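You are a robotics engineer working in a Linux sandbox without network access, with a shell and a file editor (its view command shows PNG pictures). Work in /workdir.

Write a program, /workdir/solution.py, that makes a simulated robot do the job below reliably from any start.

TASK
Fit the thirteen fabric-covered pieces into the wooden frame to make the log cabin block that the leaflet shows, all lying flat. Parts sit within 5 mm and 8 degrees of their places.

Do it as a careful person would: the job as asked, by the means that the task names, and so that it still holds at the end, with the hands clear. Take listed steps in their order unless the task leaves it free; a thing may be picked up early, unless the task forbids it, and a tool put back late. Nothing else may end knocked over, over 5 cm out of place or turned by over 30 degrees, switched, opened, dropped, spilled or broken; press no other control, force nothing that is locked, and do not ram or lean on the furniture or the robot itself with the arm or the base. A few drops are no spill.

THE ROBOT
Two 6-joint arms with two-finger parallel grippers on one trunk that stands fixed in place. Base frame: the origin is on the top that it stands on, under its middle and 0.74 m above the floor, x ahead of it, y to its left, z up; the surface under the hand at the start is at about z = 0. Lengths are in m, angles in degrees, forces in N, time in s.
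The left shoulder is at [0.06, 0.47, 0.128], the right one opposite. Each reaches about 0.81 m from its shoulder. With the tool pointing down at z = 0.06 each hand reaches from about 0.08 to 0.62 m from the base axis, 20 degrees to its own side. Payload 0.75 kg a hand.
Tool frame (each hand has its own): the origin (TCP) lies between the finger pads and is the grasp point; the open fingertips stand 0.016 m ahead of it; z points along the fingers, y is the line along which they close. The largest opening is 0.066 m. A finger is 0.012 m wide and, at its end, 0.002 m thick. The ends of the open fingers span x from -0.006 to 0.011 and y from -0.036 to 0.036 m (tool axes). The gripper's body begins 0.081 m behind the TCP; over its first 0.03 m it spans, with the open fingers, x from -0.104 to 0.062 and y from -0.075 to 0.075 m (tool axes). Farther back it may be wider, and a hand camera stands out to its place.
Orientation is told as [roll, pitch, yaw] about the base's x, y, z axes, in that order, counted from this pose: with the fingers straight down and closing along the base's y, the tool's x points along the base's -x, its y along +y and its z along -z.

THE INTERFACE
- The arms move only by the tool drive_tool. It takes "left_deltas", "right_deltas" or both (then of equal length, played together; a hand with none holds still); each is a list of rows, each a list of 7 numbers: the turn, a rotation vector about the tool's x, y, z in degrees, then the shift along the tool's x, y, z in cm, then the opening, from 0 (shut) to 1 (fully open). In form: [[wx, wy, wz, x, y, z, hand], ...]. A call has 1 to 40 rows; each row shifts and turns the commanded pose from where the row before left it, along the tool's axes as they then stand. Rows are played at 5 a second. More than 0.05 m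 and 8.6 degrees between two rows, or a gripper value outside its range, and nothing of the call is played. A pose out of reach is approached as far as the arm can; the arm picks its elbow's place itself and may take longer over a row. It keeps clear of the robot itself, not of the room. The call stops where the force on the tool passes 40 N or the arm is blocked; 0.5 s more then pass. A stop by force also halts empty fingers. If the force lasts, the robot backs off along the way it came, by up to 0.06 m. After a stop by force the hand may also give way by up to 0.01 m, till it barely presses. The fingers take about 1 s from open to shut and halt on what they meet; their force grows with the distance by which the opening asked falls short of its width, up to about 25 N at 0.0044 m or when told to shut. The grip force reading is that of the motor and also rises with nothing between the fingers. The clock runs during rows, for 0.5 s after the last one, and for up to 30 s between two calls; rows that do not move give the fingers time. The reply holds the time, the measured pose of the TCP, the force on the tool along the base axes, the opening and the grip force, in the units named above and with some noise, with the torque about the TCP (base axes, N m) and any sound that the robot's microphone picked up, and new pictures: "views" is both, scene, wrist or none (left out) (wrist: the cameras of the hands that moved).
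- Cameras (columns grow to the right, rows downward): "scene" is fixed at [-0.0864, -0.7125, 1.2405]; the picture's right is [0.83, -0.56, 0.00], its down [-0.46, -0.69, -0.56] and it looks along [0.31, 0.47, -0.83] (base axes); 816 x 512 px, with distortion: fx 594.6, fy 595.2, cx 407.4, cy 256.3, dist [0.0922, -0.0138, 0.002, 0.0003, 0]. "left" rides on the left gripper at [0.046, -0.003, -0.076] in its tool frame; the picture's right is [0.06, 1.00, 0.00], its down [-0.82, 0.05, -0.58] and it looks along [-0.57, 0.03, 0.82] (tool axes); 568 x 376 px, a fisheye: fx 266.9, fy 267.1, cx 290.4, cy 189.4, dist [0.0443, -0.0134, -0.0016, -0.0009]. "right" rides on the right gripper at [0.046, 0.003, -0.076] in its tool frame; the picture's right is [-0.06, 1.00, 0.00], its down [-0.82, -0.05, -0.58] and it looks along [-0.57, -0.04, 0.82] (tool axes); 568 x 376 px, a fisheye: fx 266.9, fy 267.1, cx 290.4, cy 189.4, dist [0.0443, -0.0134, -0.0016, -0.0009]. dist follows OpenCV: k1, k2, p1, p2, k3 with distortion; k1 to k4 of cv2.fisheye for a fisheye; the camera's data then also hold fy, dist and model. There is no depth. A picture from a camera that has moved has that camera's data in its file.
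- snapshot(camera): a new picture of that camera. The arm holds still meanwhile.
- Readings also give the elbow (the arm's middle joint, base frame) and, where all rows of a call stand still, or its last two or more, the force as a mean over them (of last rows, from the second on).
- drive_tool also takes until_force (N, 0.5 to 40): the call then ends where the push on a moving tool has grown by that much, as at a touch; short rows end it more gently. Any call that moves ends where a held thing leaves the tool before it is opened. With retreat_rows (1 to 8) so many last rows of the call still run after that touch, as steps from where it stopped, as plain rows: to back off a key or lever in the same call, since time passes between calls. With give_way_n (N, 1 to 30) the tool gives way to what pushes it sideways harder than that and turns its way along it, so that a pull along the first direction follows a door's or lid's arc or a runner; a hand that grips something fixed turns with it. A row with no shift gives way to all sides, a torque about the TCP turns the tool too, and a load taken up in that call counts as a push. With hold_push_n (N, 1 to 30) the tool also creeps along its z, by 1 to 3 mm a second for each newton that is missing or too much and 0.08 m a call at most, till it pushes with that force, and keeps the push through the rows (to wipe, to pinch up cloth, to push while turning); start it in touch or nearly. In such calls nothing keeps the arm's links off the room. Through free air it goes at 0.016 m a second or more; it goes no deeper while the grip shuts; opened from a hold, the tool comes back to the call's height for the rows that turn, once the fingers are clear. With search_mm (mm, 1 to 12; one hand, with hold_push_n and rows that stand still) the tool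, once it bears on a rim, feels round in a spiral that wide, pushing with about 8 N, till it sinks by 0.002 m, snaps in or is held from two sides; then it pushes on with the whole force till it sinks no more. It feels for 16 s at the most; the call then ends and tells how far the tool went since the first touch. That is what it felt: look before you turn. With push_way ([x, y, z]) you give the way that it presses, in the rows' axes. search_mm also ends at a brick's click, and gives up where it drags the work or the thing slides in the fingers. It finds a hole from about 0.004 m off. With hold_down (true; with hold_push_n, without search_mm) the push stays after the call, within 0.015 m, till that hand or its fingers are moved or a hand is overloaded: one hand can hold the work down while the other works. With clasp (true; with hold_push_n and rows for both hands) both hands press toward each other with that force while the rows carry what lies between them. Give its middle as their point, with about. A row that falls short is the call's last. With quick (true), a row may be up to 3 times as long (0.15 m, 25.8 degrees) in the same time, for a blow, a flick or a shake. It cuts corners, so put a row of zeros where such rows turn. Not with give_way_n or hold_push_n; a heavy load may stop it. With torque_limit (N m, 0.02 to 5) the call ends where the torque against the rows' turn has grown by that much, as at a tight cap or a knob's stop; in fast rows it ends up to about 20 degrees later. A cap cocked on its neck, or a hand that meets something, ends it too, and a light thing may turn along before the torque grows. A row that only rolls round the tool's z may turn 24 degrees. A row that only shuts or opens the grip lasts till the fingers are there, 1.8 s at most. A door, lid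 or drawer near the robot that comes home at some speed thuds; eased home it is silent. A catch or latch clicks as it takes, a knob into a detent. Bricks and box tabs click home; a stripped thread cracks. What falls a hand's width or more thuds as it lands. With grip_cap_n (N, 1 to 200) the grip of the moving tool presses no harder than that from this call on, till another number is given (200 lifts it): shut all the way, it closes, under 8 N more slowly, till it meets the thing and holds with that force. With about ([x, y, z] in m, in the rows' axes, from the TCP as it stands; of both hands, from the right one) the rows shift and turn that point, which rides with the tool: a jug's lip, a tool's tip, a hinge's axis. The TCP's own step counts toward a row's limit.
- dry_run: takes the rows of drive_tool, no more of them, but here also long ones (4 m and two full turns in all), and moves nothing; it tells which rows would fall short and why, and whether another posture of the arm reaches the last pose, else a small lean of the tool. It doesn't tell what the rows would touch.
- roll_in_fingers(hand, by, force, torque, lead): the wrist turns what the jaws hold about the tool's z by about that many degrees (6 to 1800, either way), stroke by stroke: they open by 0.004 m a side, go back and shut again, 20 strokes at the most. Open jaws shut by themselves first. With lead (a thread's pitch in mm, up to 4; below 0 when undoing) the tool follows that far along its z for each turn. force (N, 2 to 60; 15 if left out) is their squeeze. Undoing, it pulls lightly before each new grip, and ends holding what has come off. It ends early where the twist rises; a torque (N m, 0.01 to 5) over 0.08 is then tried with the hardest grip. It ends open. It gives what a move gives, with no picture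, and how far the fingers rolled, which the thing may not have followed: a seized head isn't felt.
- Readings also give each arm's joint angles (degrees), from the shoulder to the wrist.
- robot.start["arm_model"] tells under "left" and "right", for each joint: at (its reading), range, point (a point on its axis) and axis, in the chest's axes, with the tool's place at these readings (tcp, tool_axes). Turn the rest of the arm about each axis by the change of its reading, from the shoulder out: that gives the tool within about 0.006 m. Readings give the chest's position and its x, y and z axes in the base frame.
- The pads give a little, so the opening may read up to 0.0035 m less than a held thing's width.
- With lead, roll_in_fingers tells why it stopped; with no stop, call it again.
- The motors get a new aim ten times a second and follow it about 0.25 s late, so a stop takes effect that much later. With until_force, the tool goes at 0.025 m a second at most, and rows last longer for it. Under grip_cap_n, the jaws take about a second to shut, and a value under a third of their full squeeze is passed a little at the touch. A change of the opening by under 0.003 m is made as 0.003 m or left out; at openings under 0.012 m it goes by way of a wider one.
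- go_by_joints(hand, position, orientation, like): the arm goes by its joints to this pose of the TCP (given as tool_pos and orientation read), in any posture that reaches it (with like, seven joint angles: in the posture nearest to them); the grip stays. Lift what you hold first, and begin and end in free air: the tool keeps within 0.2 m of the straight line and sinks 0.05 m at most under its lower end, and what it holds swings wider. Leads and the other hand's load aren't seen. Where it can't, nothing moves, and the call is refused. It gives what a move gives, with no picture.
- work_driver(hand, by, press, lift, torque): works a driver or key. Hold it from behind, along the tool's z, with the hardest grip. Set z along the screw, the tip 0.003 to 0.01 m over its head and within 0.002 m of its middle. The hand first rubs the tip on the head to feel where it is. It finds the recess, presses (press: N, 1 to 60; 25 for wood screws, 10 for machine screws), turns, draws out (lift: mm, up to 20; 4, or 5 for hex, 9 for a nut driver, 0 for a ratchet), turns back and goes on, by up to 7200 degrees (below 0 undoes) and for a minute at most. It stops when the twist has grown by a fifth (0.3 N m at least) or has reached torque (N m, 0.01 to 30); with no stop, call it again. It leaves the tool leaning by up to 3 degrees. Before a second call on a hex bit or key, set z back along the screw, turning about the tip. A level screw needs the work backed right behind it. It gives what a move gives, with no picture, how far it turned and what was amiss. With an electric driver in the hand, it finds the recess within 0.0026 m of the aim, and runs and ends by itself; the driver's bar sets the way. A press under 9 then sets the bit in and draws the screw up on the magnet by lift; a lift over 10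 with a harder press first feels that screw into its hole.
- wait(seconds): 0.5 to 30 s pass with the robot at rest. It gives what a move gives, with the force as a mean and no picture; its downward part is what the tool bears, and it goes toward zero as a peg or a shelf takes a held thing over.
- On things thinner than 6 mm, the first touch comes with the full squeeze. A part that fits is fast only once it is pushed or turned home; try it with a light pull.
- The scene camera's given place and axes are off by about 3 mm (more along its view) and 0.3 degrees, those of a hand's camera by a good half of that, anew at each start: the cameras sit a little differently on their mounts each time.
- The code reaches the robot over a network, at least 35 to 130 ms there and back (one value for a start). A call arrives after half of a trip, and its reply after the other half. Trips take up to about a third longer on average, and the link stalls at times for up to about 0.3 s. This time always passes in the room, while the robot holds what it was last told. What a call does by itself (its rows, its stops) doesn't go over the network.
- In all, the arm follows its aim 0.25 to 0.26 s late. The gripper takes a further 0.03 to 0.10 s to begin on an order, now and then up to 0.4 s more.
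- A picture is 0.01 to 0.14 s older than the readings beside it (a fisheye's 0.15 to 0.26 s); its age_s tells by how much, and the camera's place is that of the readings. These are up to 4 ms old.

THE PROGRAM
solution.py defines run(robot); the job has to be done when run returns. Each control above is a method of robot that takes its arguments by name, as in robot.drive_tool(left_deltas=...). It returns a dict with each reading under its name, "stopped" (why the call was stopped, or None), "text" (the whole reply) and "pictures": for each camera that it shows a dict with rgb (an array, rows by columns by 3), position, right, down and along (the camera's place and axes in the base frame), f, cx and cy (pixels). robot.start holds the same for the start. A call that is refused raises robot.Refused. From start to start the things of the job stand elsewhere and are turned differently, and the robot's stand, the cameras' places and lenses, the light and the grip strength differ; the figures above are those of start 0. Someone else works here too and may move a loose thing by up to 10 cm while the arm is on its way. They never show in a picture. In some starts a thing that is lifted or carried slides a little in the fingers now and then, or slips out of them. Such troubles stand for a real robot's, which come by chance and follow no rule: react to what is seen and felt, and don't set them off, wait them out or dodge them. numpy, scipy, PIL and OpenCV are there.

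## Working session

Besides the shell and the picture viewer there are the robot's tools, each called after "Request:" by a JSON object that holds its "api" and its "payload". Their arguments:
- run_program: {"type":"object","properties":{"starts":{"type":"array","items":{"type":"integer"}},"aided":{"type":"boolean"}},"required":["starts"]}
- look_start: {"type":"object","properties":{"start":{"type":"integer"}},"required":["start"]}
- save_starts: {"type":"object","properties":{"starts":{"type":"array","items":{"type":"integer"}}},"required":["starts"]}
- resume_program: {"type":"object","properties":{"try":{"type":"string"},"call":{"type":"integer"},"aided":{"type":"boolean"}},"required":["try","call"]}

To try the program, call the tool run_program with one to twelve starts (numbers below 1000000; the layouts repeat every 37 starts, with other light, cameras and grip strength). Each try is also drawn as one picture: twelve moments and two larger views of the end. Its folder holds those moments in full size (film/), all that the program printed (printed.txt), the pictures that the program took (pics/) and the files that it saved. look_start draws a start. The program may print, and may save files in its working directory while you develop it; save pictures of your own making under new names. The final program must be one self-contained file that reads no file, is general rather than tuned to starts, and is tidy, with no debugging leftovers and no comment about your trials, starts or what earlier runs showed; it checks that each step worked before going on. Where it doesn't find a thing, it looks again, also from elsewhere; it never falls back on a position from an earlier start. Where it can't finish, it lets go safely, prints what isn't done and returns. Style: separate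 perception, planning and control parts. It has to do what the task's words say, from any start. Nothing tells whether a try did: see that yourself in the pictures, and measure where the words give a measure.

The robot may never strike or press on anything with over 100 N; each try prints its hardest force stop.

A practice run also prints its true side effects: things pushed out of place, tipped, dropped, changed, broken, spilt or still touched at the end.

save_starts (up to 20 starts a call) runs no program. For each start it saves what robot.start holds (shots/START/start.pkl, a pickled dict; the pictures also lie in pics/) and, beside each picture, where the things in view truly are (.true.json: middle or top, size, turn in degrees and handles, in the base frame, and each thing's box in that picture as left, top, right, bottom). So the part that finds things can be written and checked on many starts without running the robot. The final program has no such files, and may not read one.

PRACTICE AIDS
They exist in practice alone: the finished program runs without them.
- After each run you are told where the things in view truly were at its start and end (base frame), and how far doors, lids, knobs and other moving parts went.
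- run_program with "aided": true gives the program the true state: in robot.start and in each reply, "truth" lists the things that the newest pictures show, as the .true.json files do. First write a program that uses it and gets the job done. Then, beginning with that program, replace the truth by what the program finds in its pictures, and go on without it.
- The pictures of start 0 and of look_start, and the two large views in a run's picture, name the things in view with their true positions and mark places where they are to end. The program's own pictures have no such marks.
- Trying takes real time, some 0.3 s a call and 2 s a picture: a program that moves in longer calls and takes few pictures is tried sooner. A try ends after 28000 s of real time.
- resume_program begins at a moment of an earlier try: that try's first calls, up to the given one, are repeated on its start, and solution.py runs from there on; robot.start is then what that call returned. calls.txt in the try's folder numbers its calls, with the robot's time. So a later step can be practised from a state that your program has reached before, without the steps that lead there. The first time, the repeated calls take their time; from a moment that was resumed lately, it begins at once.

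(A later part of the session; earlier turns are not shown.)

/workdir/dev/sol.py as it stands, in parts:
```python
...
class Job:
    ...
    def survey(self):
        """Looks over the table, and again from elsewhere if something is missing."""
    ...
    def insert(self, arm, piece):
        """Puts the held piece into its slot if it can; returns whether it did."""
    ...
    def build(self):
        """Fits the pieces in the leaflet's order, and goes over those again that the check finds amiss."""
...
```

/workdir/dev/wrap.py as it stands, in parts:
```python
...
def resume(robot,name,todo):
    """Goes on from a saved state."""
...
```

```bash
cd /workdir; cat src/g_arm.py; cat dev/wrap.py; cat dev/build.py
```

```text
# ---------------------------------------------------------------------------
# Control: one arm
# ---------------------------------------------------------------------------

class Trouble(Exception):
    """A step could not be made or did not work."""


class Friction:
    """Learns how far each joint trails its command: a sag, plus friction against the way it last moved."""

    def __init__(self):
        self.state = np.array([[0, 0.2], [0.4, 0.7], [0, 0.55], [0, 0.2], [0, 0.25], [0, 0.25]]) * DEG
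        self.covariance = np.tile(np.diag([0.4 * DEG, 0.12 * DEG]) ** 2, (6, 1, 1))

    def lag(self, way):
        return self.state[:, 0] + self.state[:, 1] * way

    def learn(self, way, lag, travel):
        self.covariance += np.diag([0.02 * DEG + min(0.01 * travel, 0.2 * DEG), 0.01 * DEG]) ** 2
        slope = np.c_[np.ones(6), way]
        spread = np.einsum("jab,jb->ja", self.covariance, slope)
        noise = 0.05 * DEG + min(0.01 * travel, 0.15 * DEG)
        gain = spread / ((spread * slope).sum(1, keepdims=True) + noise ** 2)
        self.state += gain * (lag - self.lag(way))[:, None]
        self.covariance -= gain[:, :, None] * spread[:, None, :]


class Arm:
    def __init__(self, robot, side, scene):
        self.robot, self.side = robot, side
        self.kinematics = Kinematics(robot.start, side)
        self.aim = tool_reading(robot.start, side)
        self.calibration = Calibration(self.kinematics, inverse(self.aim) @ View(robot.start["pictures"][side]).pose)
        self.reach = Reach(self.calibration, scene)
        self.friction = Friction()
        self.way = np.zeros(6)
        self.opening = FULL_OPENING
        self.mat = self.held = None
        self.read(robot.start)

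    def read(self, reply):
        self.reading = tool_reading(reply, self.side)
        joints = np.array(reply[self.side + "_joint angles"])[Kinematics.JOINTS] * DEG
        solved = self.kinematics.solve(self.reading, joints)
        self.joints = joints if solved is None else solved
        self.gap = reply[self.side + "_finger_gap"]

    @property
    def tool(self):
        return self.calibration.tool(self.joints)

    @property
    def grips(self):
        return self.opening == 0 and self.gap > 15 * MM

    def is_held_up(self, tool):
        """Whether something keeps the tool from coming down to that pose."""
        return self.tool[2, 3] > tool[2, 3] + 2.7 * MM

    def develop(self, picture):
        """The view of a picture just taken; it also refines the calibration."""
        view = View(picture)
        view.pose = self.tool @ self.calibration.mount
        located = locate_on_grid(view)
        view.on_grid = located is not None and self.calibration.update(self.joints, *located)
        view.pose = self.tool @ self.calibration.mount
        view.mask_fingers(self.calibration.mount, self.gap)
        mat = mat_colour(view.rgb) if view.on_grid or self.mat is None else None
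        self.mat = self.mat if mat is None else mat
        view.materials = material_maps(view.rgb, self.mat)
        return view

    def look(self):
        return self.develop(self.robot.snapshot(camera=self.side)["pictures"][self.side])

    def joints_toward(self, tool, near):
        """The joint readings for a pose, drawn toward the shoulder as far as it lies out of reach."""
        inward = unit((self.kinematics.points[0] - tool[:3, 3]) * (1, 1, 0))
        for shift in np.arange(0, 50, 2) * MM:
            joints = self.calibration.joints(shifted(tool, inward * shift), near)
            if joints is not None and joints[2] > STRAIGHT_ELBOW + 9 * DEG:
                return joints
        raise Trouble("it is out of reach")

    def rows(self, path, longest=1):
        """Rows that lead the joints through these true poses in spite of their lag, the last aim, and the joints' ways."""
        rows, aim, way, joints, anchor = [], self.aim, self.way, self.joints, self.joints
        for tool in path:
            joints = self.joints_toward(tool, joints)
            moves = np.abs(joints - anchor) > 0.04 * DEG
            way, anchor = np.where(moves, np.sign(joints - anchor), way), np.where(moves, joints, anchor)
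            aimed = np.clip(joints + self.friction.lag(way), *(self.kinematics.limits + np.array([1, -1]) * DEG).T)
            if np.abs(aimed - joints).max() > 5 * DEG:
                raise Trouble("a joint is at its end")
            target = self.kinematics.forward(aimed)
            step = difference(target, aim)
            parts = int(max(np.linalg.norm(step[:3]) / (48 * MM), np.linalg.norm(step[3:]) / (8.3 * DEG)) / longest) + 1
            for target in line(aim, target, np.arange(1, parts + 1) / parts):
                local = inverse(aim) @ target
                rows.append([*(turn_vector(local[:3, :3]) / DEG).tolist(), *(local[:3, 3] * 100).tolist(),
                             float(self.opening / FULL_OPENING)])
                aim = target
        return rows, aim, way

    def can_follow(self, path, onward=(), opening=None):
        """Asks the robot whether it would meet itself or fall short on this path, and onward with that opening."""
        try:
            rows = self.rows(path[::-1][::len(path) // 20 + 1][::-1] + list(onward), longest=10)[0]
            for row in rows[-len(onward):] if opening else ():
                row[6] = float(opening / FULL_OPENING)
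            return "short" not in self.robot.dry_run(**{self.side + "_deltas": rows})["text"]
        except (Trouble, self.robot.Refused):
            return False

    def play(self, rows):
        for first in range(0, len(rows), 40):
            reply = self.robot.drive_tool(**{self.side + "_deltas": rows[first:first + 40]})
            self.read(reply)
            if reply["stopped"] or "short" in reply["text"] or "out of reach" in reply["text"]:
                self.aim, self.way = self.reading, np.zeros(6)
                raise Trouble(reply["stopped"] or "fell short")

    def still_rows(self, count):
        return [[0.0] * 6 + [float(self.opening / FULL_OPENING)]] * count

    def follow(self, path, rest=1, touching=False):
        before = self.joints
        rows, self.aim, self.way = self.rows(path)
        self.play(rows + self.still_rows(rest))
        aimed = self.kinematics.solve(self.aim, self.joints)
        if aimed is not None and not touching:
            self.friction.learn(self.way, aimed - self.joints, np.abs(self.joints - before).max())

    def move(self, tool, rest=1, touching=False):
        self.follow(eased_line(self.tool, tool), rest, touching)

    def rise(self):
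        if self.tool[2, 3] < TRAVEL_HEIGHT - 8 * MM:
            self.move(at_height(self.tool, TRAVEL_HEIGHT))

    def travel(self, tool, load=None, onward=(), opening=None):
        """Goes there if there is a clear route from which the poses onward can be reached too; returns whether it did."""
        self.rise()
        for path in itertools.islice(self.reach.routes(self.tool, tool, load), 4):
            if self.can_follow(path, onward, opening):
                self.follow(path)
                return True
        return False

    def settle(self, tool, shift=MM, angle=0.5 * DEG, tries=3):
        """Corrects the pose in free air until it is that near."""
        for _ in range(tries):
            miss = difference(tool, self.tool)
            if np.linalg.norm(miss[:3] * (1, 1, 0.7)) < shift and np.linalg.norm(miss[3:] * (0.7, 0.7, 1)) < angle:
                return
            self.follow(line(self.tool, tool, (0.3, 0.6, 0.85, 1)), rest=0)

    def slide(self, start, end, way=Z, within=1.2 * MM, most=3 * MM):
        """Moves slowly while touching; then, till it is within so much of the end along that way, aims beyond it."""
        self.follow(slow_line(start, end), rest=0, touching=True)
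        trim = 0.0
        for _ in range(4):
            miss = (end - self.tool)[:3, 3] @ way
            if abs(miss) < within or abs(trim) >= most:
                return
            trim = np.clip(trim + 0.6 * miss, -most, most)
            self.follow([shifted(end, way * trim)], rest=0, touching=True)

    def set_opening(self, opening):
        self.opening = opening
        self.play(self.still_rows(1))


"""Practice wrapper: runs sol.run with logging."""
import traceback,time,types,os
import rec
from viz import *
import sol
def fmt(d): return '[%4.1f %4.1f %4.1f|%5.2f %5.2f %5.2f]'%(*d[:3]/MM,*d[3:]/DEG)
def hook(robot,out='.',pictures=True,stream=None):
    log=stream or open(out+'/notes.txt','w')
    def note(tag,**k):
        s='%d t%.0f %s'%(robot.n,robot.last['clock'],tag)
        if tag=='candidate': s+=' %s %s h%.2f q%.2f c%.2f'%(k['piece'],np.round(k['fit'].pose[:3,3]*1000),k['height'],k['fit'].quality,k['cover'])
        elif tag=='survey': s+=' missing %s'%[str(p) for p in k['scene'].loose if p.pose is None]
        elif tag.startswith('find'): s+=' q%.2f %s %.1f'%(k['fit'].quality,np.round(k['fit'].pose[:2,3]*1000),yaw_of(k['fit'].pose)/DEG)
        elif tag=='plan': g=k['grip'];s+=' %s %s direct %d lean %.0f along %.2f twist %.0f roll %.0f'%(k['piece'],g.side,g.direct,g.lean/DEG,g.along,g.twist/DEG,g.roll/DEG)
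        elif 'fit' in k:
            f=k['fit'];A=np.kron(np.eye(2),k['guess'][:3,:3]);s+=' q%.2f n%d g%s '%(f.quality,f.support,''.join('%d'%v.on_grid for v in k['views']))+fmt(A.T@difference(f.pose,k['guess']))
            if 'cover' in k: s+=' c%.2f l%.2f'%(k['cover'],f.likeness)
            if 'tool' in k: h=inverse(k['tool'])@f.pose;s+=' hand '+fmt(np.r_[h[:3,3],turn_vector(h[:3,:3]@DOWN)])
            if pictures: cv2.imwrite(out+'/n%03d_%s.jpg'%(robot.n,tag),np.hstack([draw(v,k['boxes'],f.pose,k.get('others',())) for v in k['views']]))
        elif tag=='step':
            arm=k['arm'];ax=arm.reach.scene.slot(k['piece'])[:3,:3];A=np.kron(np.eye(2),ax)
            s+=' %s %s F%s'%(k['k'],fmt(A.T@difference(arm.tool@arm.held,k['end']@arm.held)),np.round(ax.T@robot.last[arm.side+'_force']))
        else: s+=' '+' '.join(fmt(v) if n=='miss' else '%s=%s'%(n,v) for n,v in k.items())
        print(s,file=log,flush=True)
    sol.note=note
def run(robot):
    robot=rec.Rec(robot);hook(robot);keep_states(robot)
    sol.print=lambda *a:print(*a,file=open('said.txt','a'))
    try: sol.run(robot)
    except Exception: traceback.print_exc(file=open('said.txt','a'));raise
def inject(robot,p,seed,most):
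    """Practice only: lets go of held pieces on the way."""
    rng=np.random.default_rng(seed);follow=sol.Arm.follow;left=[most];seen={}
    def f(self,path,rest=1,touching=False):
        if self.held is not None and self.grips and not touching and len(path)>3 and left[0]>0 and np.linalg.norm((path[-1]-self.tool)[:3,3])>.015 and rng.random()<p:
            left[0]-=1;k=int(rng.integers(2,len(path)+1));rows,self.aim,self.way=self.rows(path[:k])
            for r in rows[-3:]: r[6]=.5
            self.play(rows);self.play(self.still_rows(1));self.aim,self.way=self.reading,np.zeros(6)
            raise sol.Trouble('injected slip')
        return follow(self,path,rest,touching)
    sol.Arm.follow=f
import pickle,copy
def save_state(job,name):
    robot=job.arms['left'].robot;top=job.scene.top
    for a in job.arms.values(): a.robot=None
    job.scene.top=None
    try: pickle.dump(job,open(name,'wb'))
    finally:
        job.scene.top=top
        for a in job.arms.values(): a.robot=robot
def keep_states(robot,out='.'):
    att=sol.Job.attempt
    def attempt(self,piece):
        save_state(self,out+'/state%03d.pkl'%robot.n);return att(self,piece)
    sol.Job.attempt=attempt
    chk=sol.Job.check_block
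    def check(self):
        save_state(self,out+'/state%03d.pkl'%robot.n);return chk(self)
    sol.Job.check_block=check
def resume(robot,name,todo):
    """Goes on from a saved state."""
    robot=rec.Rec(robot);hook(robot);keep_states(robot)
    sol.print=lambda *a:print(*a,file=open('said.txt','a'))
    job=pickle.load(open(name,'rb'))
    for a in job.arms.values(): a.robot=robot
    for p in job.scene.pieces:
        for k,v in vars(sol.log_cabin()[0]).items(): vars(p).setdefault(k,v)
    try: todo(job);job.finish();sol.print('loose',*job.scene.loose)
    except Exception: traceback.print_exc(file=open('said.txt','a'));raise
import glob
open('/workdir/dev/sol.py','w').write(''.join(open(f).read() for f in sorted(glob.glob('/workdir/src/[a-z]_*.py'))).rstrip()+'\n')
```

```bash
cd /workdir; cat src/h_job.py
```

```text
# ---------------------------------------------------------------------------
# Control: the job
# ---------------------------------------------------------------------------

# The fingers read less than the first opening on a piece that is on its side, and more than the second on one askew.
SIDE_GRIP, SQUARE_GRIP = 21 * MM, 24.1 * MM


def note(*args, **kw):
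    pass


class Job:
    def __init__(self, robot):
        self.scene = Scene()
        self.arms = {side: Arm(robot, side, self.scene) for side in ("left", "right")}
        self.reaches = {side: arm.reach for side, arm in self.arms.items()}
        self.arms_agree, self.in_work = False, None
        for side, arm in self.arms.items():
            arm.develop(robot.start["pictures"][side])

    def park(self, arm):
        goal = viewpoint(arm.kinematics.sign, *PARKING)
        if np.linalg.norm(goal[:3, 3] - arm.tool[:3, 3]) > 0.05 and not arm.travel(goal):
            raise Trouble("no clear way to park an arm")

    def use(self, side):
        """The arm on that side, with the other one out of its way."""
        self.park(self.arms["right" if side == "left" else "left"])
        return self.arms[side]

    def match_origins(self, views):
        """Makes both arms count the grid's cells from the same one, by the frame that both see."""
        left, right = (find_frame(views[side], frame_boxes()) for side in ("left", "right"))
        self.arms_agree = left is not None and right is not None
        if self.arms_agree:
            self.scene.base = flattened(self.arms["left"].calibration.base)
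            shift = np.round((left - right)[:3, 3] / GRID_PITCH) * GRID_PITCH
            self.arms["right"].calibration.shift_origin(shift)
            for view in views["right"]:
                view.pose = shifted(view.pose, shift)

    def survey(self):
        """Looks over the table, and again from elsewhere if something is missing."""
        views = {side: [] for side in self.arms}
        for viewpoints in VIEWPOINTS:
            for side in self.arms:
                arm = self.use(side)
                arm.opening = FULL_OPENING
                views[side] += [arm.look() for spot in viewpoints if arm.travel(viewpoint(arm.kinematics.sign, *spot))]
            if not self.arms_agree:
                self.match_origins(views)
            if self.arms_agree and self.scene.take_stock(views["left"] + views["right"]):
                break
        note("survey", scene=self.scene)

    def examine(self, piece, views):
        """Measures a piece where it should lie and notes its print, or forgets that place if it isn't there."""
        scene, expected = self.scene, piece.pose
        if np.linalg.norm(piece.pose[:2, 3] - scene.frame[:2, 3]) < FRAME_INNER * 0.7:
            scene.track_frame(views, [piece.box.placed(piece.pose)])
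        if not scene.measure(piece, views):
            piece.forget()
            raise Trouble("it is not where it was expected")
        piece.pose = piece.turned_like(piece.pose, expected)
        piece.note_print(views[0], piece.pose)

    def approach(self, piece):
        """Brings the best arm above the piece and measures the piece from two sides."""
        for grip in itertools.islice(plan_grips(self.scene, self.reaches, piece), 25):
            arm, expected = self.use(grip.side), turned_about(piece.pose, grip.quarters)
            tool = grip.tool(piece, expected)
            above = arm.reach.first_viewpoint(tool)
            arm.opening = FULL_OPENING
            opening = grip.opening(piece, expected, self.scene.neighbours(piece))
            if arm.travel(arm.reach.second_viewpoint(above, piece), None, [above, lifted(tool), tool], opening):
                note("plan", piece=str(piece), grip=grip)
                from_beside = arm.look()
                arm.move(above)
                piece.pose = expected
                self.examine(piece, [arm.look(), from_beside])
                return arm, grip
        piece.forget()
        raise Trouble("no arm reaches it")

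    def look_at_hand(self, arm, piece, over_frame=False):
        """Measures how the piece sits in the fingers, and where the frame is."""
        view, scene = arm.look(), self.scene
        tracked = not over_frame or scene.track_frame([view], [piece.box.placed(arm.tool @ arm.held)])
        likeness, where = fit_held(view, piece, arm.tool @ arm.held, scene.neighbours(piece))
        note("held", views=[view], fit=Fit(where, None, likeness, 0), boxes=[piece.box], guess=arm.tool @ arm.held, tool=arm.tool, others=scene.neighbours(piece))
        if not arm.grips or likeness < KNOWN_AGAIN:
            raise Trouble("it does not sit in the fingers as it should")
        arm.held = without_roll(inverse(arm.tool) @ where, -Z)
        piece.note_print(view, arm.tool @ arm.held)
        return tracked

    def grip_target(self, piece, grip, opening):
        rise = finger_rise(self.scene, piece, grip, opening)
        if rise == np.inf:
            raise Trouble("there is no room for the fingers beside it")
        return shifted(grip.tool(piece, piece.pose), Z * rise)

    def reach_round(self, arm, piece, grip):
        """Lowers the open fingers round a piece, with a last look from just above it."""
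        neighbours = self.scene.neighbours(piece)
        opening = grip.opening(piece, piece.pose, neighbours)
        tool = self.grip_target(piece, grip, opening)
        if arm.reach.visit_cost([tool]) == np.inf:
            raise Trouble("it needs another grip")
        arm.opening, near = opening, shifted(tool, Z * 18 * MM)
        arm.follow(eased_line(arm.tool, lifted(tool)) + eased_line(lifted(tool), near), rest=0)
        arm.settle(near, 1.5 * MM, DEG)
        view = arm.look()
        likeness, where = track_print(view, piece.box.placed(piece.pose), piece.known_print, [2 * MM, 2 * MM, 0, 0, 0, 2 * DEG])
        note("near", views=[view], fit=Fit(where, None, likeness, 0), boxes=[piece.box], guess=piece.pose, others=neighbours)
        if likeness < KNOWN_AGAIN:
            raise Trouble("it no longer lies under the hand")
        piece.pose = where
        tool = self.grip_target(piece, grip, opening)
        arm.settle(shifted(tool, Z * 18 * MM), 2 * MM, 1.5 * DEG, 2)
        arm.move(tool, rest=0)
        arm.settle(tool, 1.5 * MM, DEG, 2)

    def grasp(self, arm, piece, grip):
        self.reach_round(arm, piece, grip)
        arm.set_opening(0)
        if arm.gap > SQUARE_GRIP:
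            arm.play(arm.still_rows(3))
        note("shut", gap=arm.gap)
        if not arm.grips or arm.gap > CELL + 7 * MM:
            raise Trouble("the fingers did not shut on its sides")
        piece.pose = grip.gripped(piece, piece.pose, JAMMING_ANGLE)

    def lift(self, arm, piece):
        """Lifts the grasped piece and checks how it sits. One that may hang crooked goes straight back down."""
        held = inverse(arm.tool) @ piece.pose
        along = unit(held[:3, 0] * (1, 0, 1))
        arm.held = pose(held[:3, 3] * (1, 0, 1), np.column_stack([along, Y, np.cross(along, Y)]))
        grasping = arm.tool
        arm.move(lifted(grasping))
        if arm.gap > SQUARE_GRIP:
            raise Trouble("it sits askew in the fingers")
        if piece.on_side != (arm.gap < SIDE_GRIP):
            piece.on_side = not piece.on_side
            raise Trouble("it is another way up than it seemed")
        try:
            self.look_at_hand(arm, piece)
        except Trouble:
            if arm.grips:
                arm.move(shifted(grasping, Z * 4 * MM), touching=True)
                self.let_go(arm, piece)
            raise

    def let_go(self, arm, piece):
        arm.set_opening(max(arm.gap + 5 * MM, CELL + 6 * MM))
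        if arm.held is not None:
            piece.pose, arm.held = without_roll(arm.tool @ arm.held), None
        arm.rise()

    def put_down(self, arm, piece, places=()):
        """Puts the held piece at the first of these places that the arm reaches, or else back where it was."""
        for place in itertools.chain(itertools.islice(places, 25), [piece.pose]):
            tool = place @ inverse(arm.held)
            if arm.travel(lifted(tool), load_points(piece, arm.held), [tool]):
                arm.move(shifted(tool, Z * 22 * MM), rest=0)
                arm.settle(shifted(tool, Z * 22 * MM), 2 * MM, DEG, 2)
                arm.move(shifted(tool, Z * 4 * MM), rest=0)
                arm.slide(shifted(tool, Z * 4 * MM), tool)
                note("put down", miss=difference(arm.tool, tool), at=np.round(place[:3, 3] / MM))
                return self.let_go(arm, piece)
        raise Trouble("there is no place to put it down")

    def hand_over(self, arm, piece):
        """Puts the held piece down where either arm can get a better grip on it."""
        piece.handovers += 1
        self.put_down(arm, piece, resting_places(self.scene, self.reaches, arm.side, piece, arm.held))

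    def work_in(self, arm, piece, above, dipped, pushed, level):
        """Leads the held piece down into its slot, unless it comes to rest on an edge; returns whether it is inside."""
        scene = self.scene
        arm.follow(slow_line(above, dipped), rest=0)
        arm.settle(dipped, 1.5 * MM, DEG, 4)
        note("step", k="dipped", end=dipped, arm=arm, piece=piece)
        if arm.is_held_up(dipped):
            return False
        arm.slide(dipped, pushed, most=2 * MM)
        note("step", k="pushed", end=pushed, arm=arm, piece=piece)
        arm.slide(pushed, level)
        note("step", k="level", end=level, arm=arm, piece=piece)
        if arm.is_held_up(level):
            return False
        beside, home = seating_poses(scene, piece, level @ arm.held, arm.held)
        arm.slide(level, beside, scene.slot(piece)[:3, 1], within=3.5 * MM, most=4 * MM)
        note("step", k="beside", end=beside, arm=arm, piece=piece)
        arm.slide(beside, home, most=6 * MM)
        note("step", k="home", end=home, arm=arm, piece=piece)
        arm.play(arm.still_rows(1))
        self.look_at_hand(arm, piece, over_frame=True)
        note("inside", misfit=np.round(np.array(scene.misfit(piece, arm.tool @ arm.held)) / MM, 1), rims=scene.rims(piece))
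        return scene.is_inside(piece, arm.tool @ arm.held, 7 * MM)

    def try_insertion(self, arm, piece, quarters):
        """Aims the held piece at its slot and works it in; backs out again and returns False if it doesn't go in."""
        arm.move(insertion_tools(self.scene, piece, quarters, arm.held)[0])
        self.look_at_hand(arm, piece, over_frame=True)
        above, *onward = insertion_tools(self.scene, piece, quarters, arm.held)
        arm.settle(above, tries=5)
        note("step", k="above", end=above, arm=arm, piece=piece)
        if self.work_in(arm, piece, above, *onward):
            return True
        note("backed")
        arm.follow(slow_line(arm.tool, at_height(arm.tool, above[2, 3] + 3 * MM), 2.5 * MM), touching=True)
        self.look_at_hand(arm, piece, over_frame=True)
        return False

    def insert(self, arm, piece):
        """Puts the held piece into its slot if it can; returns whether it did."""
        scene = self.scene
        depth = PIECE_HEIGHT / 2 - transform(inverse(arm.held), Z * FINGERTIP)[2]
        if piece.on_side or not 3 * MM < depth < 12 * MM:
            return False
        for _, quarters in placings(scene, arm.reach, piece, arm.held):
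            steps = insertion_tools(scene, piece, quarters, arm.held)
            if arm.travel(at_height(steps[0], TRAVEL_HEIGHT + 10 * MM), load_points(piece, arm.held), steps[1::2]):
                if not self.look_at_hand(arm, piece, over_frame=True):
                    self.put_down(arm, piece)
                    piece.pose = None
                    raise Trouble("the frame is not where it was")
                if not any(self.try_insertion(arm, piece, quarters) for _ in range(3)):
                    return False
                self.let_go(arm, piece)
                piece.pose = turned_about(scene.slot(piece), quarters)
                self.inspect(arm, piece)
                return True
        return False

    def inspect(self, arm, piece):
        arm.set_opening(FULL_OPENING)
        first = arm.look()
        if not arm.travel(arm.reach.second_viewpoint(arm.tool, piece)):
            raise Trouble("it could not be seen from a second place")
        self.examine(piece, [first, arm.look()])

    def press(self, spot, drag=np.zeros(3)):
        """Presses with shut fingers on the piece at that spot, and drags it by so much. Returns the arm that did, if any."""
        for side, tool in pressing_poses(self.reaches, spot)[:8]:
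            arm, above, end = self.use(side), shifted(tool, Z * 24 * MM), shifted(tool, drag)
            if arm.travel(at_height(tool, TRAVEL_HEIGHT), onward=[tool, end]):
                arm.set_opening(0)
                arm.move(above)
                arm.settle(above, 1.5 * MM, DEG)
                arm.follow(slow_line(above, tool), touching=True)
                if drag.any():
                    arm.slide(tool, end, unit(drag), within=2 * MM, most=8 * MM)
                note("pressed", miss=difference(arm.tool, end))
                arm.move(at_height(arm.tool, TRAVEL_HEIGHT))
                return arm

    def press_home(self, piece):
        piece.pressed = True
        arm = self.press(higher_end(self.scene, piece))
        if arm:
            piece.pose = piece.turned_like(self.scene.slot(piece), piece.pose)
            self.inspect(arm, piece)

    def drag(self, piece):
        """Drags a flat piece clear of its neighbours, or topples one that is on its side; returns whether it could."""
        plan = plan_drag(self.scene, piece)
        note("drag", shift=plan and np.round(plan[1] / MM), side=piece.on_side)
        if plan is None or not self.press(*plan):
            return False
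        piece.pose, piece.on_side = shifted(piece.pose, plan[1] * 0.9), False
        return True

    def attempt(self, piece):
        scene = self.scene
        if piece.pose is None:
            self.survey()
        if piece.pose is None:
            raise Trouble("it was not found")
        arm, grip = self.approach(piece)
        if not scene.is_inside(piece, piece.pose) or piece.pressed and not scene.is_down(piece, piece.pose, SEATED):
            piece.pressed = False
            if (piece.on_side or not has_room(scene, piece, grip)) and self.drag(piece):
                return
            self.grasp(arm, piece, grip)
            if grip.twist:
                return self.let_go(arm, piece)
            self.lift(arm, piece)
            if not (grip.direct and self.insert(arm, piece)):
                return self.hand_over(arm, piece)
        for _ in range(2):
            if scene.is_inside(piece, piece.pose) and not scene.is_down(piece, piece.pose, FLUSH):
                self.press_home(piece)
        note("result", piece=str(piece), misfit=np.round(np.array(scene.misfit(piece, piece.pose)) / MM, 1))
        piece.fitted = scene.is_down(piece, piece.pose, SEATED)

    def free_hands(self):
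        """Puts down what is held, opens the hands and lifts them."""
        piece = self.in_work
        for arm in self.arms.values():
            if arm.held is not None:
                arm.play(arm.still_rows(4))
                if arm.grips:
                    arm.rise()
                    self.hand_over(arm, piece)
                else:
                    piece.pose = arm.held = None
            if arm.opening == 0:
                self.let_go(arm, piece)
            arm.rise()

    def fit(self, piece):
        """Fits one piece, recovering from what goes wrong; returns whether it is in."""
        self.in_work = piece
        for _ in range(12):
            try:
                self.free_hands()
                self.attempt(piece)
            except Trouble as trouble:
                print(f"Trying again with the {piece}: {trouble}.")
                note("trouble", piece=str(piece), why=str(trouble))
            if piece.fitted:
                return True
        return False

    def check_block(self):
        """Looks over the finished block, and takes every piece that seems out of place for a loose one."""
        scene, views = self.scene, []
        for side in self.arms:
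            arm = self.use(side)
            arm.opening = FULL_OPENING
            views += [arm.look() for spot in block_viewpoints(scene, arm.kinematics.sign) if arm.travel(spot)]
        if not scene.track_frame(views):
            self.survey()
        for piece in [piece for piece in scene.pieces if not scene.is_undisturbed(piece, views)]:
            piece.fitted = False

    def build(self):
        """Fits the pieces in the leaflet's order, and goes over those again that the check finds amiss."""
        for round_ in range(3):
            if not all(self.fit(piece) for piece in self.scene.loose):
                return
            if round_ < 2:
                self.check_block()
            if not self.scene.loose:
                return

    def finish(self):
        self.free_hands()
        for arm in self.arms.values():
            self.park(arm)


def run(robot):
    job = Job(robot)
    for step in (job.build, job.finish):
        try:
            step()
        except Trouble as trouble:
            print(f"Could not go on: {trouble}.")
    if job.scene.loose:
        print("Not fitted:", ", ".join(map(str, job.scene.loose)))
```

```bash
cd /workdir; python3 dev/build.py; cp dev/sol.py v/sol_020.py; cat > solution.py <<'E'
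import sys; sys.path.insert(0,'/workdir/dev'); import wrap,sol
from sol import *
def todo(job):
    job.survey(); job.build()
def run(robot):
    wrap.resume(robot,'/workdir/runs/017_start27/state697.pkl',todo)
E
```

```text
(no output)
```

Request:
{"api": "resume_program", "payload": {"try": "017_start27", "call": 697, "aided": true}}

```text
start 27: the program ran to its end; ended at 1768 s after 308 calls; force stops 0; side effects: none; picture: runs/020_start27/film.png
truly, at the start (base frame, m): block frame middle [0.314, 0.043, 0.01], turned -87.0 degrees; fabric square middle [0.277, 0.422, 0.016], turned 172.0 degrees; fabric square middle [0.459, -0.01, 0.01], turned -161.0 degrees; short fabric log middle [0.483, 0.275, 0.01], turned 25.0 degrees; short fabric log middle [0.31, -0.315, 0.016], turned -90.0 degrees; short fabric log middle [0.382, 0.282, 0.016], turned 109.0 degrees; short fabric log middle [0.364, -0.143, 0.016], turned -90.0 degrees; long fabric log middle [0.199, -0.344, 0.014], turned -144.0 degrees; long fabric log middle [0.181, -0.156, 0.013], turned -154.0 degrees; long fabric log middle [0.455, -0.191, 0.015], turned -114.0 degrees; long fabric log middle [0.344, 0.578, 0.01], turned 25.0 degrees; long fabric log middle [0.308, -0.181, 0.016], turned -90.0 degrees; long fabric log middle [0.483, 0.422, 0.013], turned 9.0 degrees; long fabric log middle [0.089, 0.263, 0.01], turned 69.0 degrees; large design board middle [0.337, -0.223, 0.003], turned -90.0 degrees; small design board middle [0.34, 0.335, 0.003], turned -90.0 degrees
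truly, at the end (base frame, m): block frame middle [0.314, 0.043, 0.01], turned -88.0 degrees; fabric square middle [0.277, 0.422, 0.016], turned 172.0 degrees; fabric square middle [0.459, -0.01, 0.01], turned -161.0 degrees; short fabric log middle [0.483, 0.275, 0.01], turned 25.0 degrees; short fabric log middle [0.161, 0.003, 0.012], turned 101.0 degrees; short fabric log middle [0.339, 0.044, 0.02], turned 92.0 degrees; short fabric log middle [0.315, -0.007, 0.02], turned -178.0 degrees; long fabric log middle [0.264, 0.028, 0.02], turned -88.0 degrees; long fabric log middle [0.3, 0.094, 0.02], turned -178.0 degrees; long fabric log middle [0.365, 0.046, 0.02], turned -88.0 degrees; long fabric log middle [0.316, -0.032, 0.02], turned -178.0 degrees; long fabric log middle [0.239, 0.028, 0.02], turned -88.0 degrees; long fabric log middle [0.298, 0.118, 0.02], turned 2.0 degrees; long fabric log middle [0.389, 0.047, 0.02], turned 92.0 degrees; small design board middle [0.34, 0.335, 0.003], turned -90.0 degrees; yellow t-shirt middle [0.521, -0.522, -0.001], its own corners (two of the hem, then the upper outer ends) [[0.289, -0.359, 0.002], [0.289, -0.692, 0.002], [0.633, -0.704, -0.087], [0.636, -0.273, 0.003]], the middle of its top edge [0.724, -0.525, 0.002], 100% lying open
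```

```bash
cd /workdir; cat runs/020_start27/said.txt; grep -v "candidate\| step \| frame " runs/020_start27/notes.txt | cut -c1-190 | head -150
```

```text
loose teal 2-cell piece white 2-cell piece white 1-cell piece red 1-cell piece
36 t1109 find leaflet q0.94 [543.  29.] 0.9
36 t1109 survey missing []
38 t1125 plan teal 2-cell piece left direct 1 lean 0 along 0.00 twist 0 roll 0
41 t1127 piece q0.90 n73 g11 [ 0.6 -2.4 -2.8|-1.06 -0.08 -0.42] c0.95 l0.97
41 t1127 drag shift=[-26.  -4.   0.] side=True
57 t1148 pressed [ 1.5  1.8 -0.6| 0.12 -0.26  0.24]
63 t1167 plan teal 2-cell piece right direct 1 lean -24 along 0.00 twist 0 roll 0
66 t1169 piece q0.92 n90 g11 [-0.4 -24.2  2.0|-2.33  0.63  0.03] c0.98 l0.99
66 t1169 drag shift=[-26.  -4.   0.] side=True
91 t1204 pressed [ 8.7  0.3  5.9|-0.79 -0.63  1.47]
98 t1226 plan teal 2-cell piece right direct 1 lean -24 along 0.00 twist 0 roll 0
101 t1228 piece q0.88 n114 g11 [-1.0 -6.8  0.2|-0.23 -0.25  0.29] c0.98 l0.99
101 t1228 drag shift=[-26.  -4.   0.] side=True
122 t1263 pressed [ 8.8 -2.3  6.7|-0.97 -0.55  2.08]
129 t1286 plan teal 2-cell piece right direct 0 lean -24 along 0.00 twist 20 roll 0
132 t1288 piece q0.91 n91 g11 [-2.5 -5.0 -0.8| 1.18 -0.46  0.93] c0.98 l0.99
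132 t1288 drag shift=[-26.  -4.   0.] side=True
142 t1318 pressed [ 1.8  1.1 -1.4| 0.07 -0.07  0.60]
148 t1338 plan teal 2-cell piece right direct 0 lean -24 along 0.00 twist 20 roll 0
151 t1340 piece q0.89 n93 g11 [-2.6 -23.8  1.5| 0.37  0.12  0.28] c0.96 l0.99
151 t1340 drag shift=[-26.  -4.   0.] side=True
161 t1371 pressed [-0.5  0.3 -0.7| 0.13 -0.15  0.82]
167 t1391 plan teal 2-cell piece right direct 0 lean -24 along 0.00 twist 20 roll 0
170 t1393 piece q0.90 n93 g11 [-1.6 -22.8  1.0| 1.23  0.39  0.26] c0.95 l0.99
170 t1393 drag shift=[-26.  -5.   0.] side=True
181 t1424 pressed [-0.5 -0.8 -0.8|-0.01 -0.05  0.27]
187 t1445 plan teal 2-cell piece right direct 0 lean -24 along 0.00 twist 20 roll 0
190 t1447 piece q0.91 n95 g11 [-0.5 -23.5  1.1|-1.57 -0.42  0.02] c0.97 l0.99
190 t1447 drag shift=[-26.  -5.   0.] side=True
200 t1478 pressed [ 0.9  0.1 -0.9| 0.15 -0.04  0.39]
206 t1498 plan teal 2-cell piece right direct 0 lean -24 along 0.00 twist 20 roll 0
209 t1500 piece q0.87 n91 g11 [-1.6 -23.0  0.5| 1.03 -0.17  0.24] c0.95 l0.99
209 t1500 drag shift=[-26.  -5.   0.] side=True
221 t1534 pressed [ 1.4  0.9 -0.5| 0.14 -0.44  0.43]
227 t1555 plan teal 2-cell piece right direct 0 lean -24 along 0.00 twist 20 roll 0
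230 t1557 piece q0.89 n93 g11 [-1.5 -24.3  1.7|-1.25  0.44  0.32] c0.97 l0.99
230 t1557 drag shift=[-26.  -5.   0.] side=True
241 t1589 pressed [ 2.1 -0.4 -1.4|-0.17 -0.07  0.38]
247 t1610 plan teal 2-cell piece right direct 0 lean -24 along 0.00 twist 20 roll 0
250 t1612 piece q0.90 n92 g11 [-1.4 -23.7  0.8|-0.68 -0.05  0.07] c0.97 l0.99
250 t1612 drag shift=[-26.  -5.   0.] side=True
262 t1645 pressed [ 1.6  0.8 -0.6| 0.23 -0.41  0.39]
268 t1665 plan teal 2-cell piece right direct 0 lean -24 along 0.00 twist 20 roll 0
271 t1667 piece q0.88 n93 g11 [-1.0 -23.0  0.5| 2.10  0.26  0.01] c0.96 l0.99
271 t1667 drag shift=[-26.  -5.   0.] side=True
282 t1699 pressed [ 1.1  0.1 -0.9|-0.06 -0.04  0.42]
288 t1720 plan teal 2-cell piece right direct 0 lean -24 along 0.00 twist 20 roll 0
291 t1722 piece q0.89 n94 g11 [-1.3 -23.6  1.1|-1.03 -0.21  0.10] c0.97 l0.99
291 t1722 drag shift=[-26.  -5.   0.] side=True
304 t1757 pressed [-0.8 -0.5 -2.0| 0.16 -0.22  0.40]
```

View /workdir/runs/020_start27/film.png

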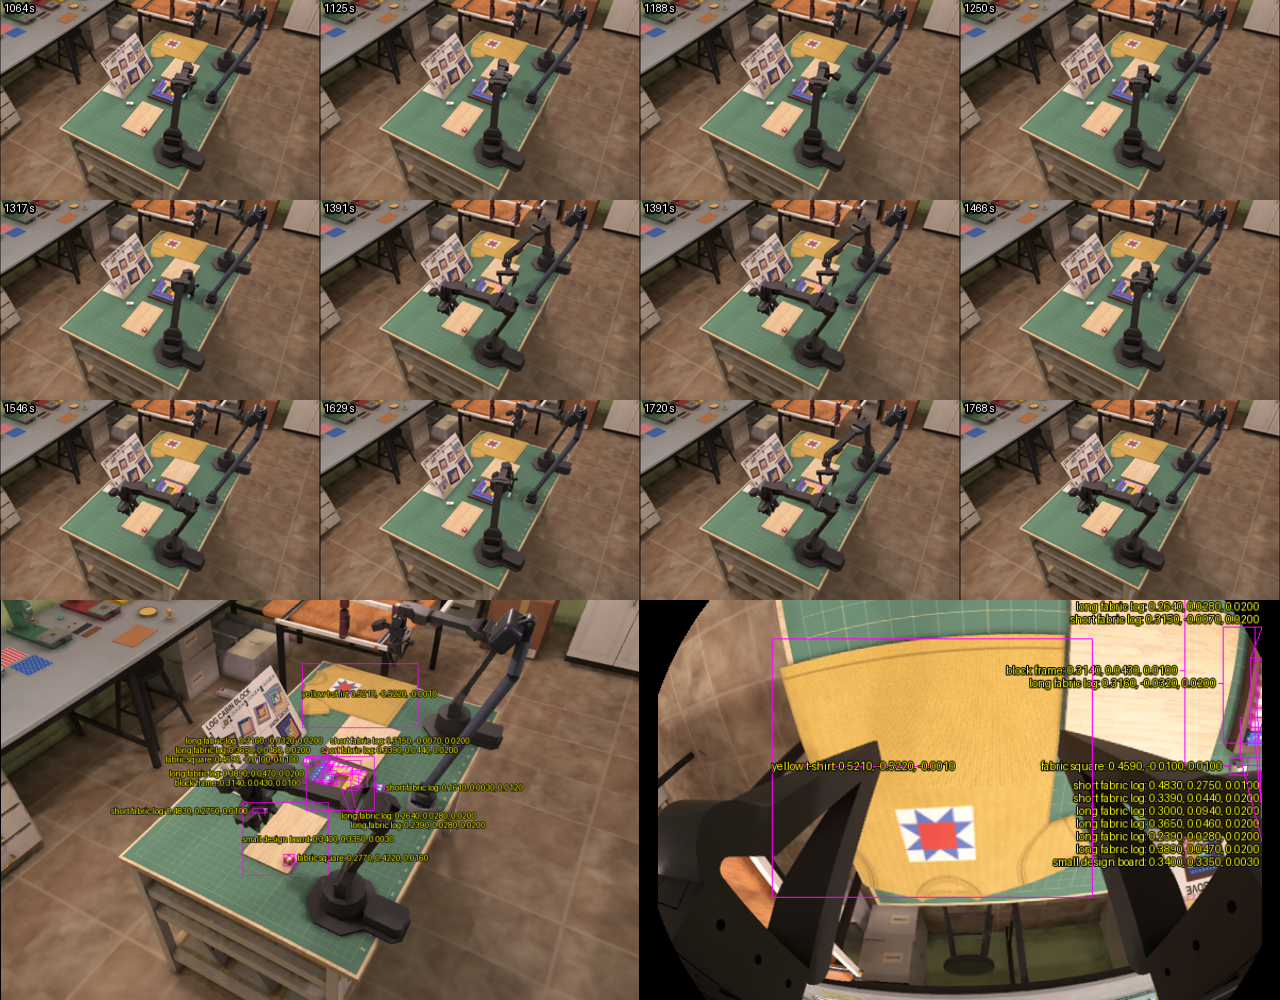

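```bash
cd /workdir/dev; cat pt.py | head -40; python3 pt.py 020_start27 36 200 | cut -c1-200 | head -60; ls ../runs/020_start27 | head -50
```

```text
"""truth of pieces that changed between calls a and b"""
import sys,rec,numpy as np
run,a,b=sys.argv[1],int(sys.argv[2]),int(sys.argv[3]);prev=None
for n,(name,kw,r) in enumerate(rec.calls(run)):
    if n>b: break
    if n<a-1 or isinstance(r,str) or 'clock' not in r or not r.get('truth'): continue
    cur=[(t['name'][:6],tuple(t['centre']),round(max(t['size'])*1000),t.get('yaw'),t.get('tilt'),tuple(t.get('foot_top_z',()))) for t in r['truth'] if 'size' in t]
    if prev is not None:
        ch=[c for c in cur if c not in prev]
        side='left' if 'left_deltas' in kw else 'right'
        if name=='drive_tool' or ch: print(n,name[:5],'t%.0f'%r['clock'],r[side+'_tool_pos'],'gap',r[side+'_finger_gap'],*ch[:3])
    prev=cur
38 drive t1125 [0.2324, 0.0256, 0.0997] gap 0.066 ('large ', (0.337, -0.223, 0.003), 260, -89.0, 0, (0.0, 0.006))
40 drive t1127 [0.1943, 0.0206, 0.0828] gap 0.066
51 drive t1135 [0.1852, 0.022, 0.0816] gap 0.066
52 drive t1136 [0.1852, 0.0222, 0.0819] gap 0.0
53 drive t1138 [0.1878, 0.0221, 0.0592] gap 0.0
54 drive t1139 [0.1906, 0.0217, 0.0594] gap 0.0
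55 drive t1143 [0.1911, 0.0219, 0.0405] gap 0.0
56 drive t1147 [0.1696, 0.0187, 0.037] gap 0.0 ('short ', (0.193, 0.025, 0.012), 50, 98.0, 90, (0.0, 0.025))
57 drive t1148 [0.166, 0.0203, 0.0345] gap 0.0
58 drive t1150 [0.1692, 0.0211, 0.0805] gap 0.0
59 drive t1151 [0.1696, 0.0208, 0.0817] gap 0.0309
61 drive t1160 [0.3181, 0.5021, 0.2368] gap 0.0309 ('small ', (0.34, 0.335, 0.003), 260, -90.0, 0, (0.0, 0.006))
63 drive t1167 [0.2037, 0.0078, 0.101] gap 0.066 ('large ', (0.337, -0.223, 0.003), 260, -89.0, 0, (0.0, 0.006))
65 drive t1169 [0.1678, 0.0006, 0.0851] gap 0.066
68 drive t1178 [0.3168, -0.47, 0.2349] gap 0.066
82 drive t1188 [0.1942, 0.0258, 0.0864] gap 0.0309 ('large ', (0.337, -0.223, 0.003), 260, -89.0, 0, (0.0, 0.006))
83 drive t1189 [0.1879, 0.0211, 0.0842] gap 0.0309
84 drive t1190 [0.1876, 0.0202, 0.0841] gap 0.0
85 drive t1192 [0.1846, 0.0189, 0.0612] gap 0.0
86 drive t1193 [0.1896, 0.0214, 0.0594] gap 0.0
87 drive t1194 [0.1902, 0.0218, 0.059] gap 0.0
88 drive t1199 [0.1908, 0.022, 0.0413] gap 0.0 ('short ', (0.193, 0.024, 0.012), 50, 99.0, 90, (0.0, 0.025))
89 drive t1203 [0.1749, 0.0188, 0.0415] gap 0.0 ('short ', (0.177, 0.021, 0.012), 50, 99.0, 90, (0.0, 0.025))
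90 drive t1204 [0.1744, 0.0186, 0.0415] gap 0.0
91 drive t1204 [0.1736, 0.0187, 0.0416] gap 0.0 ('short ', (0.176, 0.021, 0.012), 50, 99.0, 91, (0.0, 0.025))
92 drive t1206 [0.1748, 0.0209, 0.0813] gap 0.0 ('short ', (0.176, 0.021, 0.012), 50, 99.0, 90, (0.0, 0.025))
93 drive t1208 [0.1752, 0.0205, 0.0826] gap 0.0309
95 drive t1217 [0.3203, 0.4978, 0.2341] gap 0.0309 ('small ', (0.34, 0.335, 0.003), 260, -90.0, 0, (0.0, 0.006))
96 drive t1218 [0.3165, 0.5027, 0.2353] gap 0.0309
98 drive t1226 [0.2054, 0.0077, 0.104] gap 0.066 ('large ', (0.337, -0.223, 0.003), 260, -89.0, 0, (0.0, 0.006))
100 drive t1228 [0.1686, -0.0007, 0.0841] gap 0.066
103 drive t1236 [0.3162, -0.4677, 0.2364] gap 0.066
113 drive t1246 [0.1906, 0.0291, 0.0883] gap 0.0309 ('large ', (0.337, -0.223, 0.003), 260, -89.0, 0, (0.0, 0.006))
114 drive t1248 [0.1724, 0.019, 0.0837] gap 0.0309
115 drive t1249 [0.1729, 0.0176, 0.0836] gap 0.0
116 drive t1250 [0.1699, 0.0161, 0.059] gap 0.0
117 drive t1252 [0.1748, 0.0193, 0.0575] gap 0.0
118 drive t1253 [0.175, 0.0199, 0.0579] gap 0.0
119 drive t1257 [0.1771, 0.0193, 0.0407] gap 0.0
120 drive t1261 [0.1622, 0.0145, 0.0413] gap 0.0 ('short ', (0.162, 0.016, 0.012), 50, 99.0, 90, (0.0, 0.025))
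121 drive t1262 [0.1596, 0.0138, 0.0411] gap 0.0 ('short ', (0.159, 0.015, 0.012), 50, 100.0, 91, (0.0, 0.025))
122 drive t1263 [0.1592, 0.0137, 0.041] gap 0.0
123 drive t1265 [0.1611, 0.0142, 0.0791] gap 0.0 ('short ', (0.159, 0.015, 0.012), 50, 100.0, 90, (0.0, 0.025))
124 drive t1266 [0.1613, 0.0143, 0.0799] gap 0.0309
126 drive t1276 [0.3238, 0.491, 0.2315] gap 0.0309 ('small ', (0.34, 0.335, 0.003), 260, -90.0, 0, (0.0, 0.006))
127 drive t1278 [0.3169, 0.5026, 0.2367] gap 0.0309
129 drive t1286 [0.1946, 0.0168, 0.0988] gap 0.066 ('large ', (0.337, -0.223, 0.003), 260, -89.0, 0, (0.0, 0.006))
131 drive t1288 [0.1622, -0.0028, 0.0818] gap 0.066
134 drive t1297 [0.3179, -0.4697, 0.2375] gap 0.066
136 drive t1305 [0.1536, 0.0111, 0.0813] gap 0.0309 ('large ', (0.337, -0.223, 0.003), 260, -89.0, 0, (0.0, 0.006))
137 drive t1306 [0.1523, 0.0097, 0.0812] gap 0.0
138 drive t1308 [0.1515, 0.0118, 0.0576] gap 0.0
139 drive t1309 [0.1575, 0.0146, 0.0564] gap 0.0
140 drive t1313 [0.1586, 0.014, 0.0394] gap 0.0 ('short ', (0.159, 0.014, 0.012), 50, 100.0, 90, (0.0, 0.025))
141 drive t1317 [0.1355, 0.0112, 0.0339] gap 0.0
142 drive t1318 [0.1346, 0.0113, 0.0321] gap 0.0
143 drive t1320 [0.1369, 0.0134, 0.0785] gap 0.0
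144 drive t1321 [0.1373, 0.0129, 0.0796] gap 0.0309
146 drive t1330 [0.314, 0.5015, 0.2366] gap 0.0309 ('small ', (0.34, 0.335, 0.003), 260, -90.0, 0, (0.0, 0.006))
148 drive t1338 [0.1795, 0.0133, 0.0998] gap 0.066 ('large ', (0.337, -0.223, 0.003), 260, -89.0, 0, (0.0, 0.006))
calls.txt
film
film.png
log.pkl
n041_frame.jpg
n041_piece.jpg
n066_piece.jpg
n101_piece.jpg
n132_piece.jpg
n151_piece.jpg
n170_piece.jpg
n190_piece.jpg
n209_piece.jpg
n230_piece.jpg
n250_piece.jpg
n271_piece.jpg
n291_piece.jpg
notes.txt
pics
printed.txt
said.txt
solution.py
state036.pkl
state059.pkl
state093.pkl
state124.pkl
state144.pkl
state163.pkl
state183.pkl
state202.pkl
state223.pkl
state243.pkl
state264.pkl
state284.pkl
```

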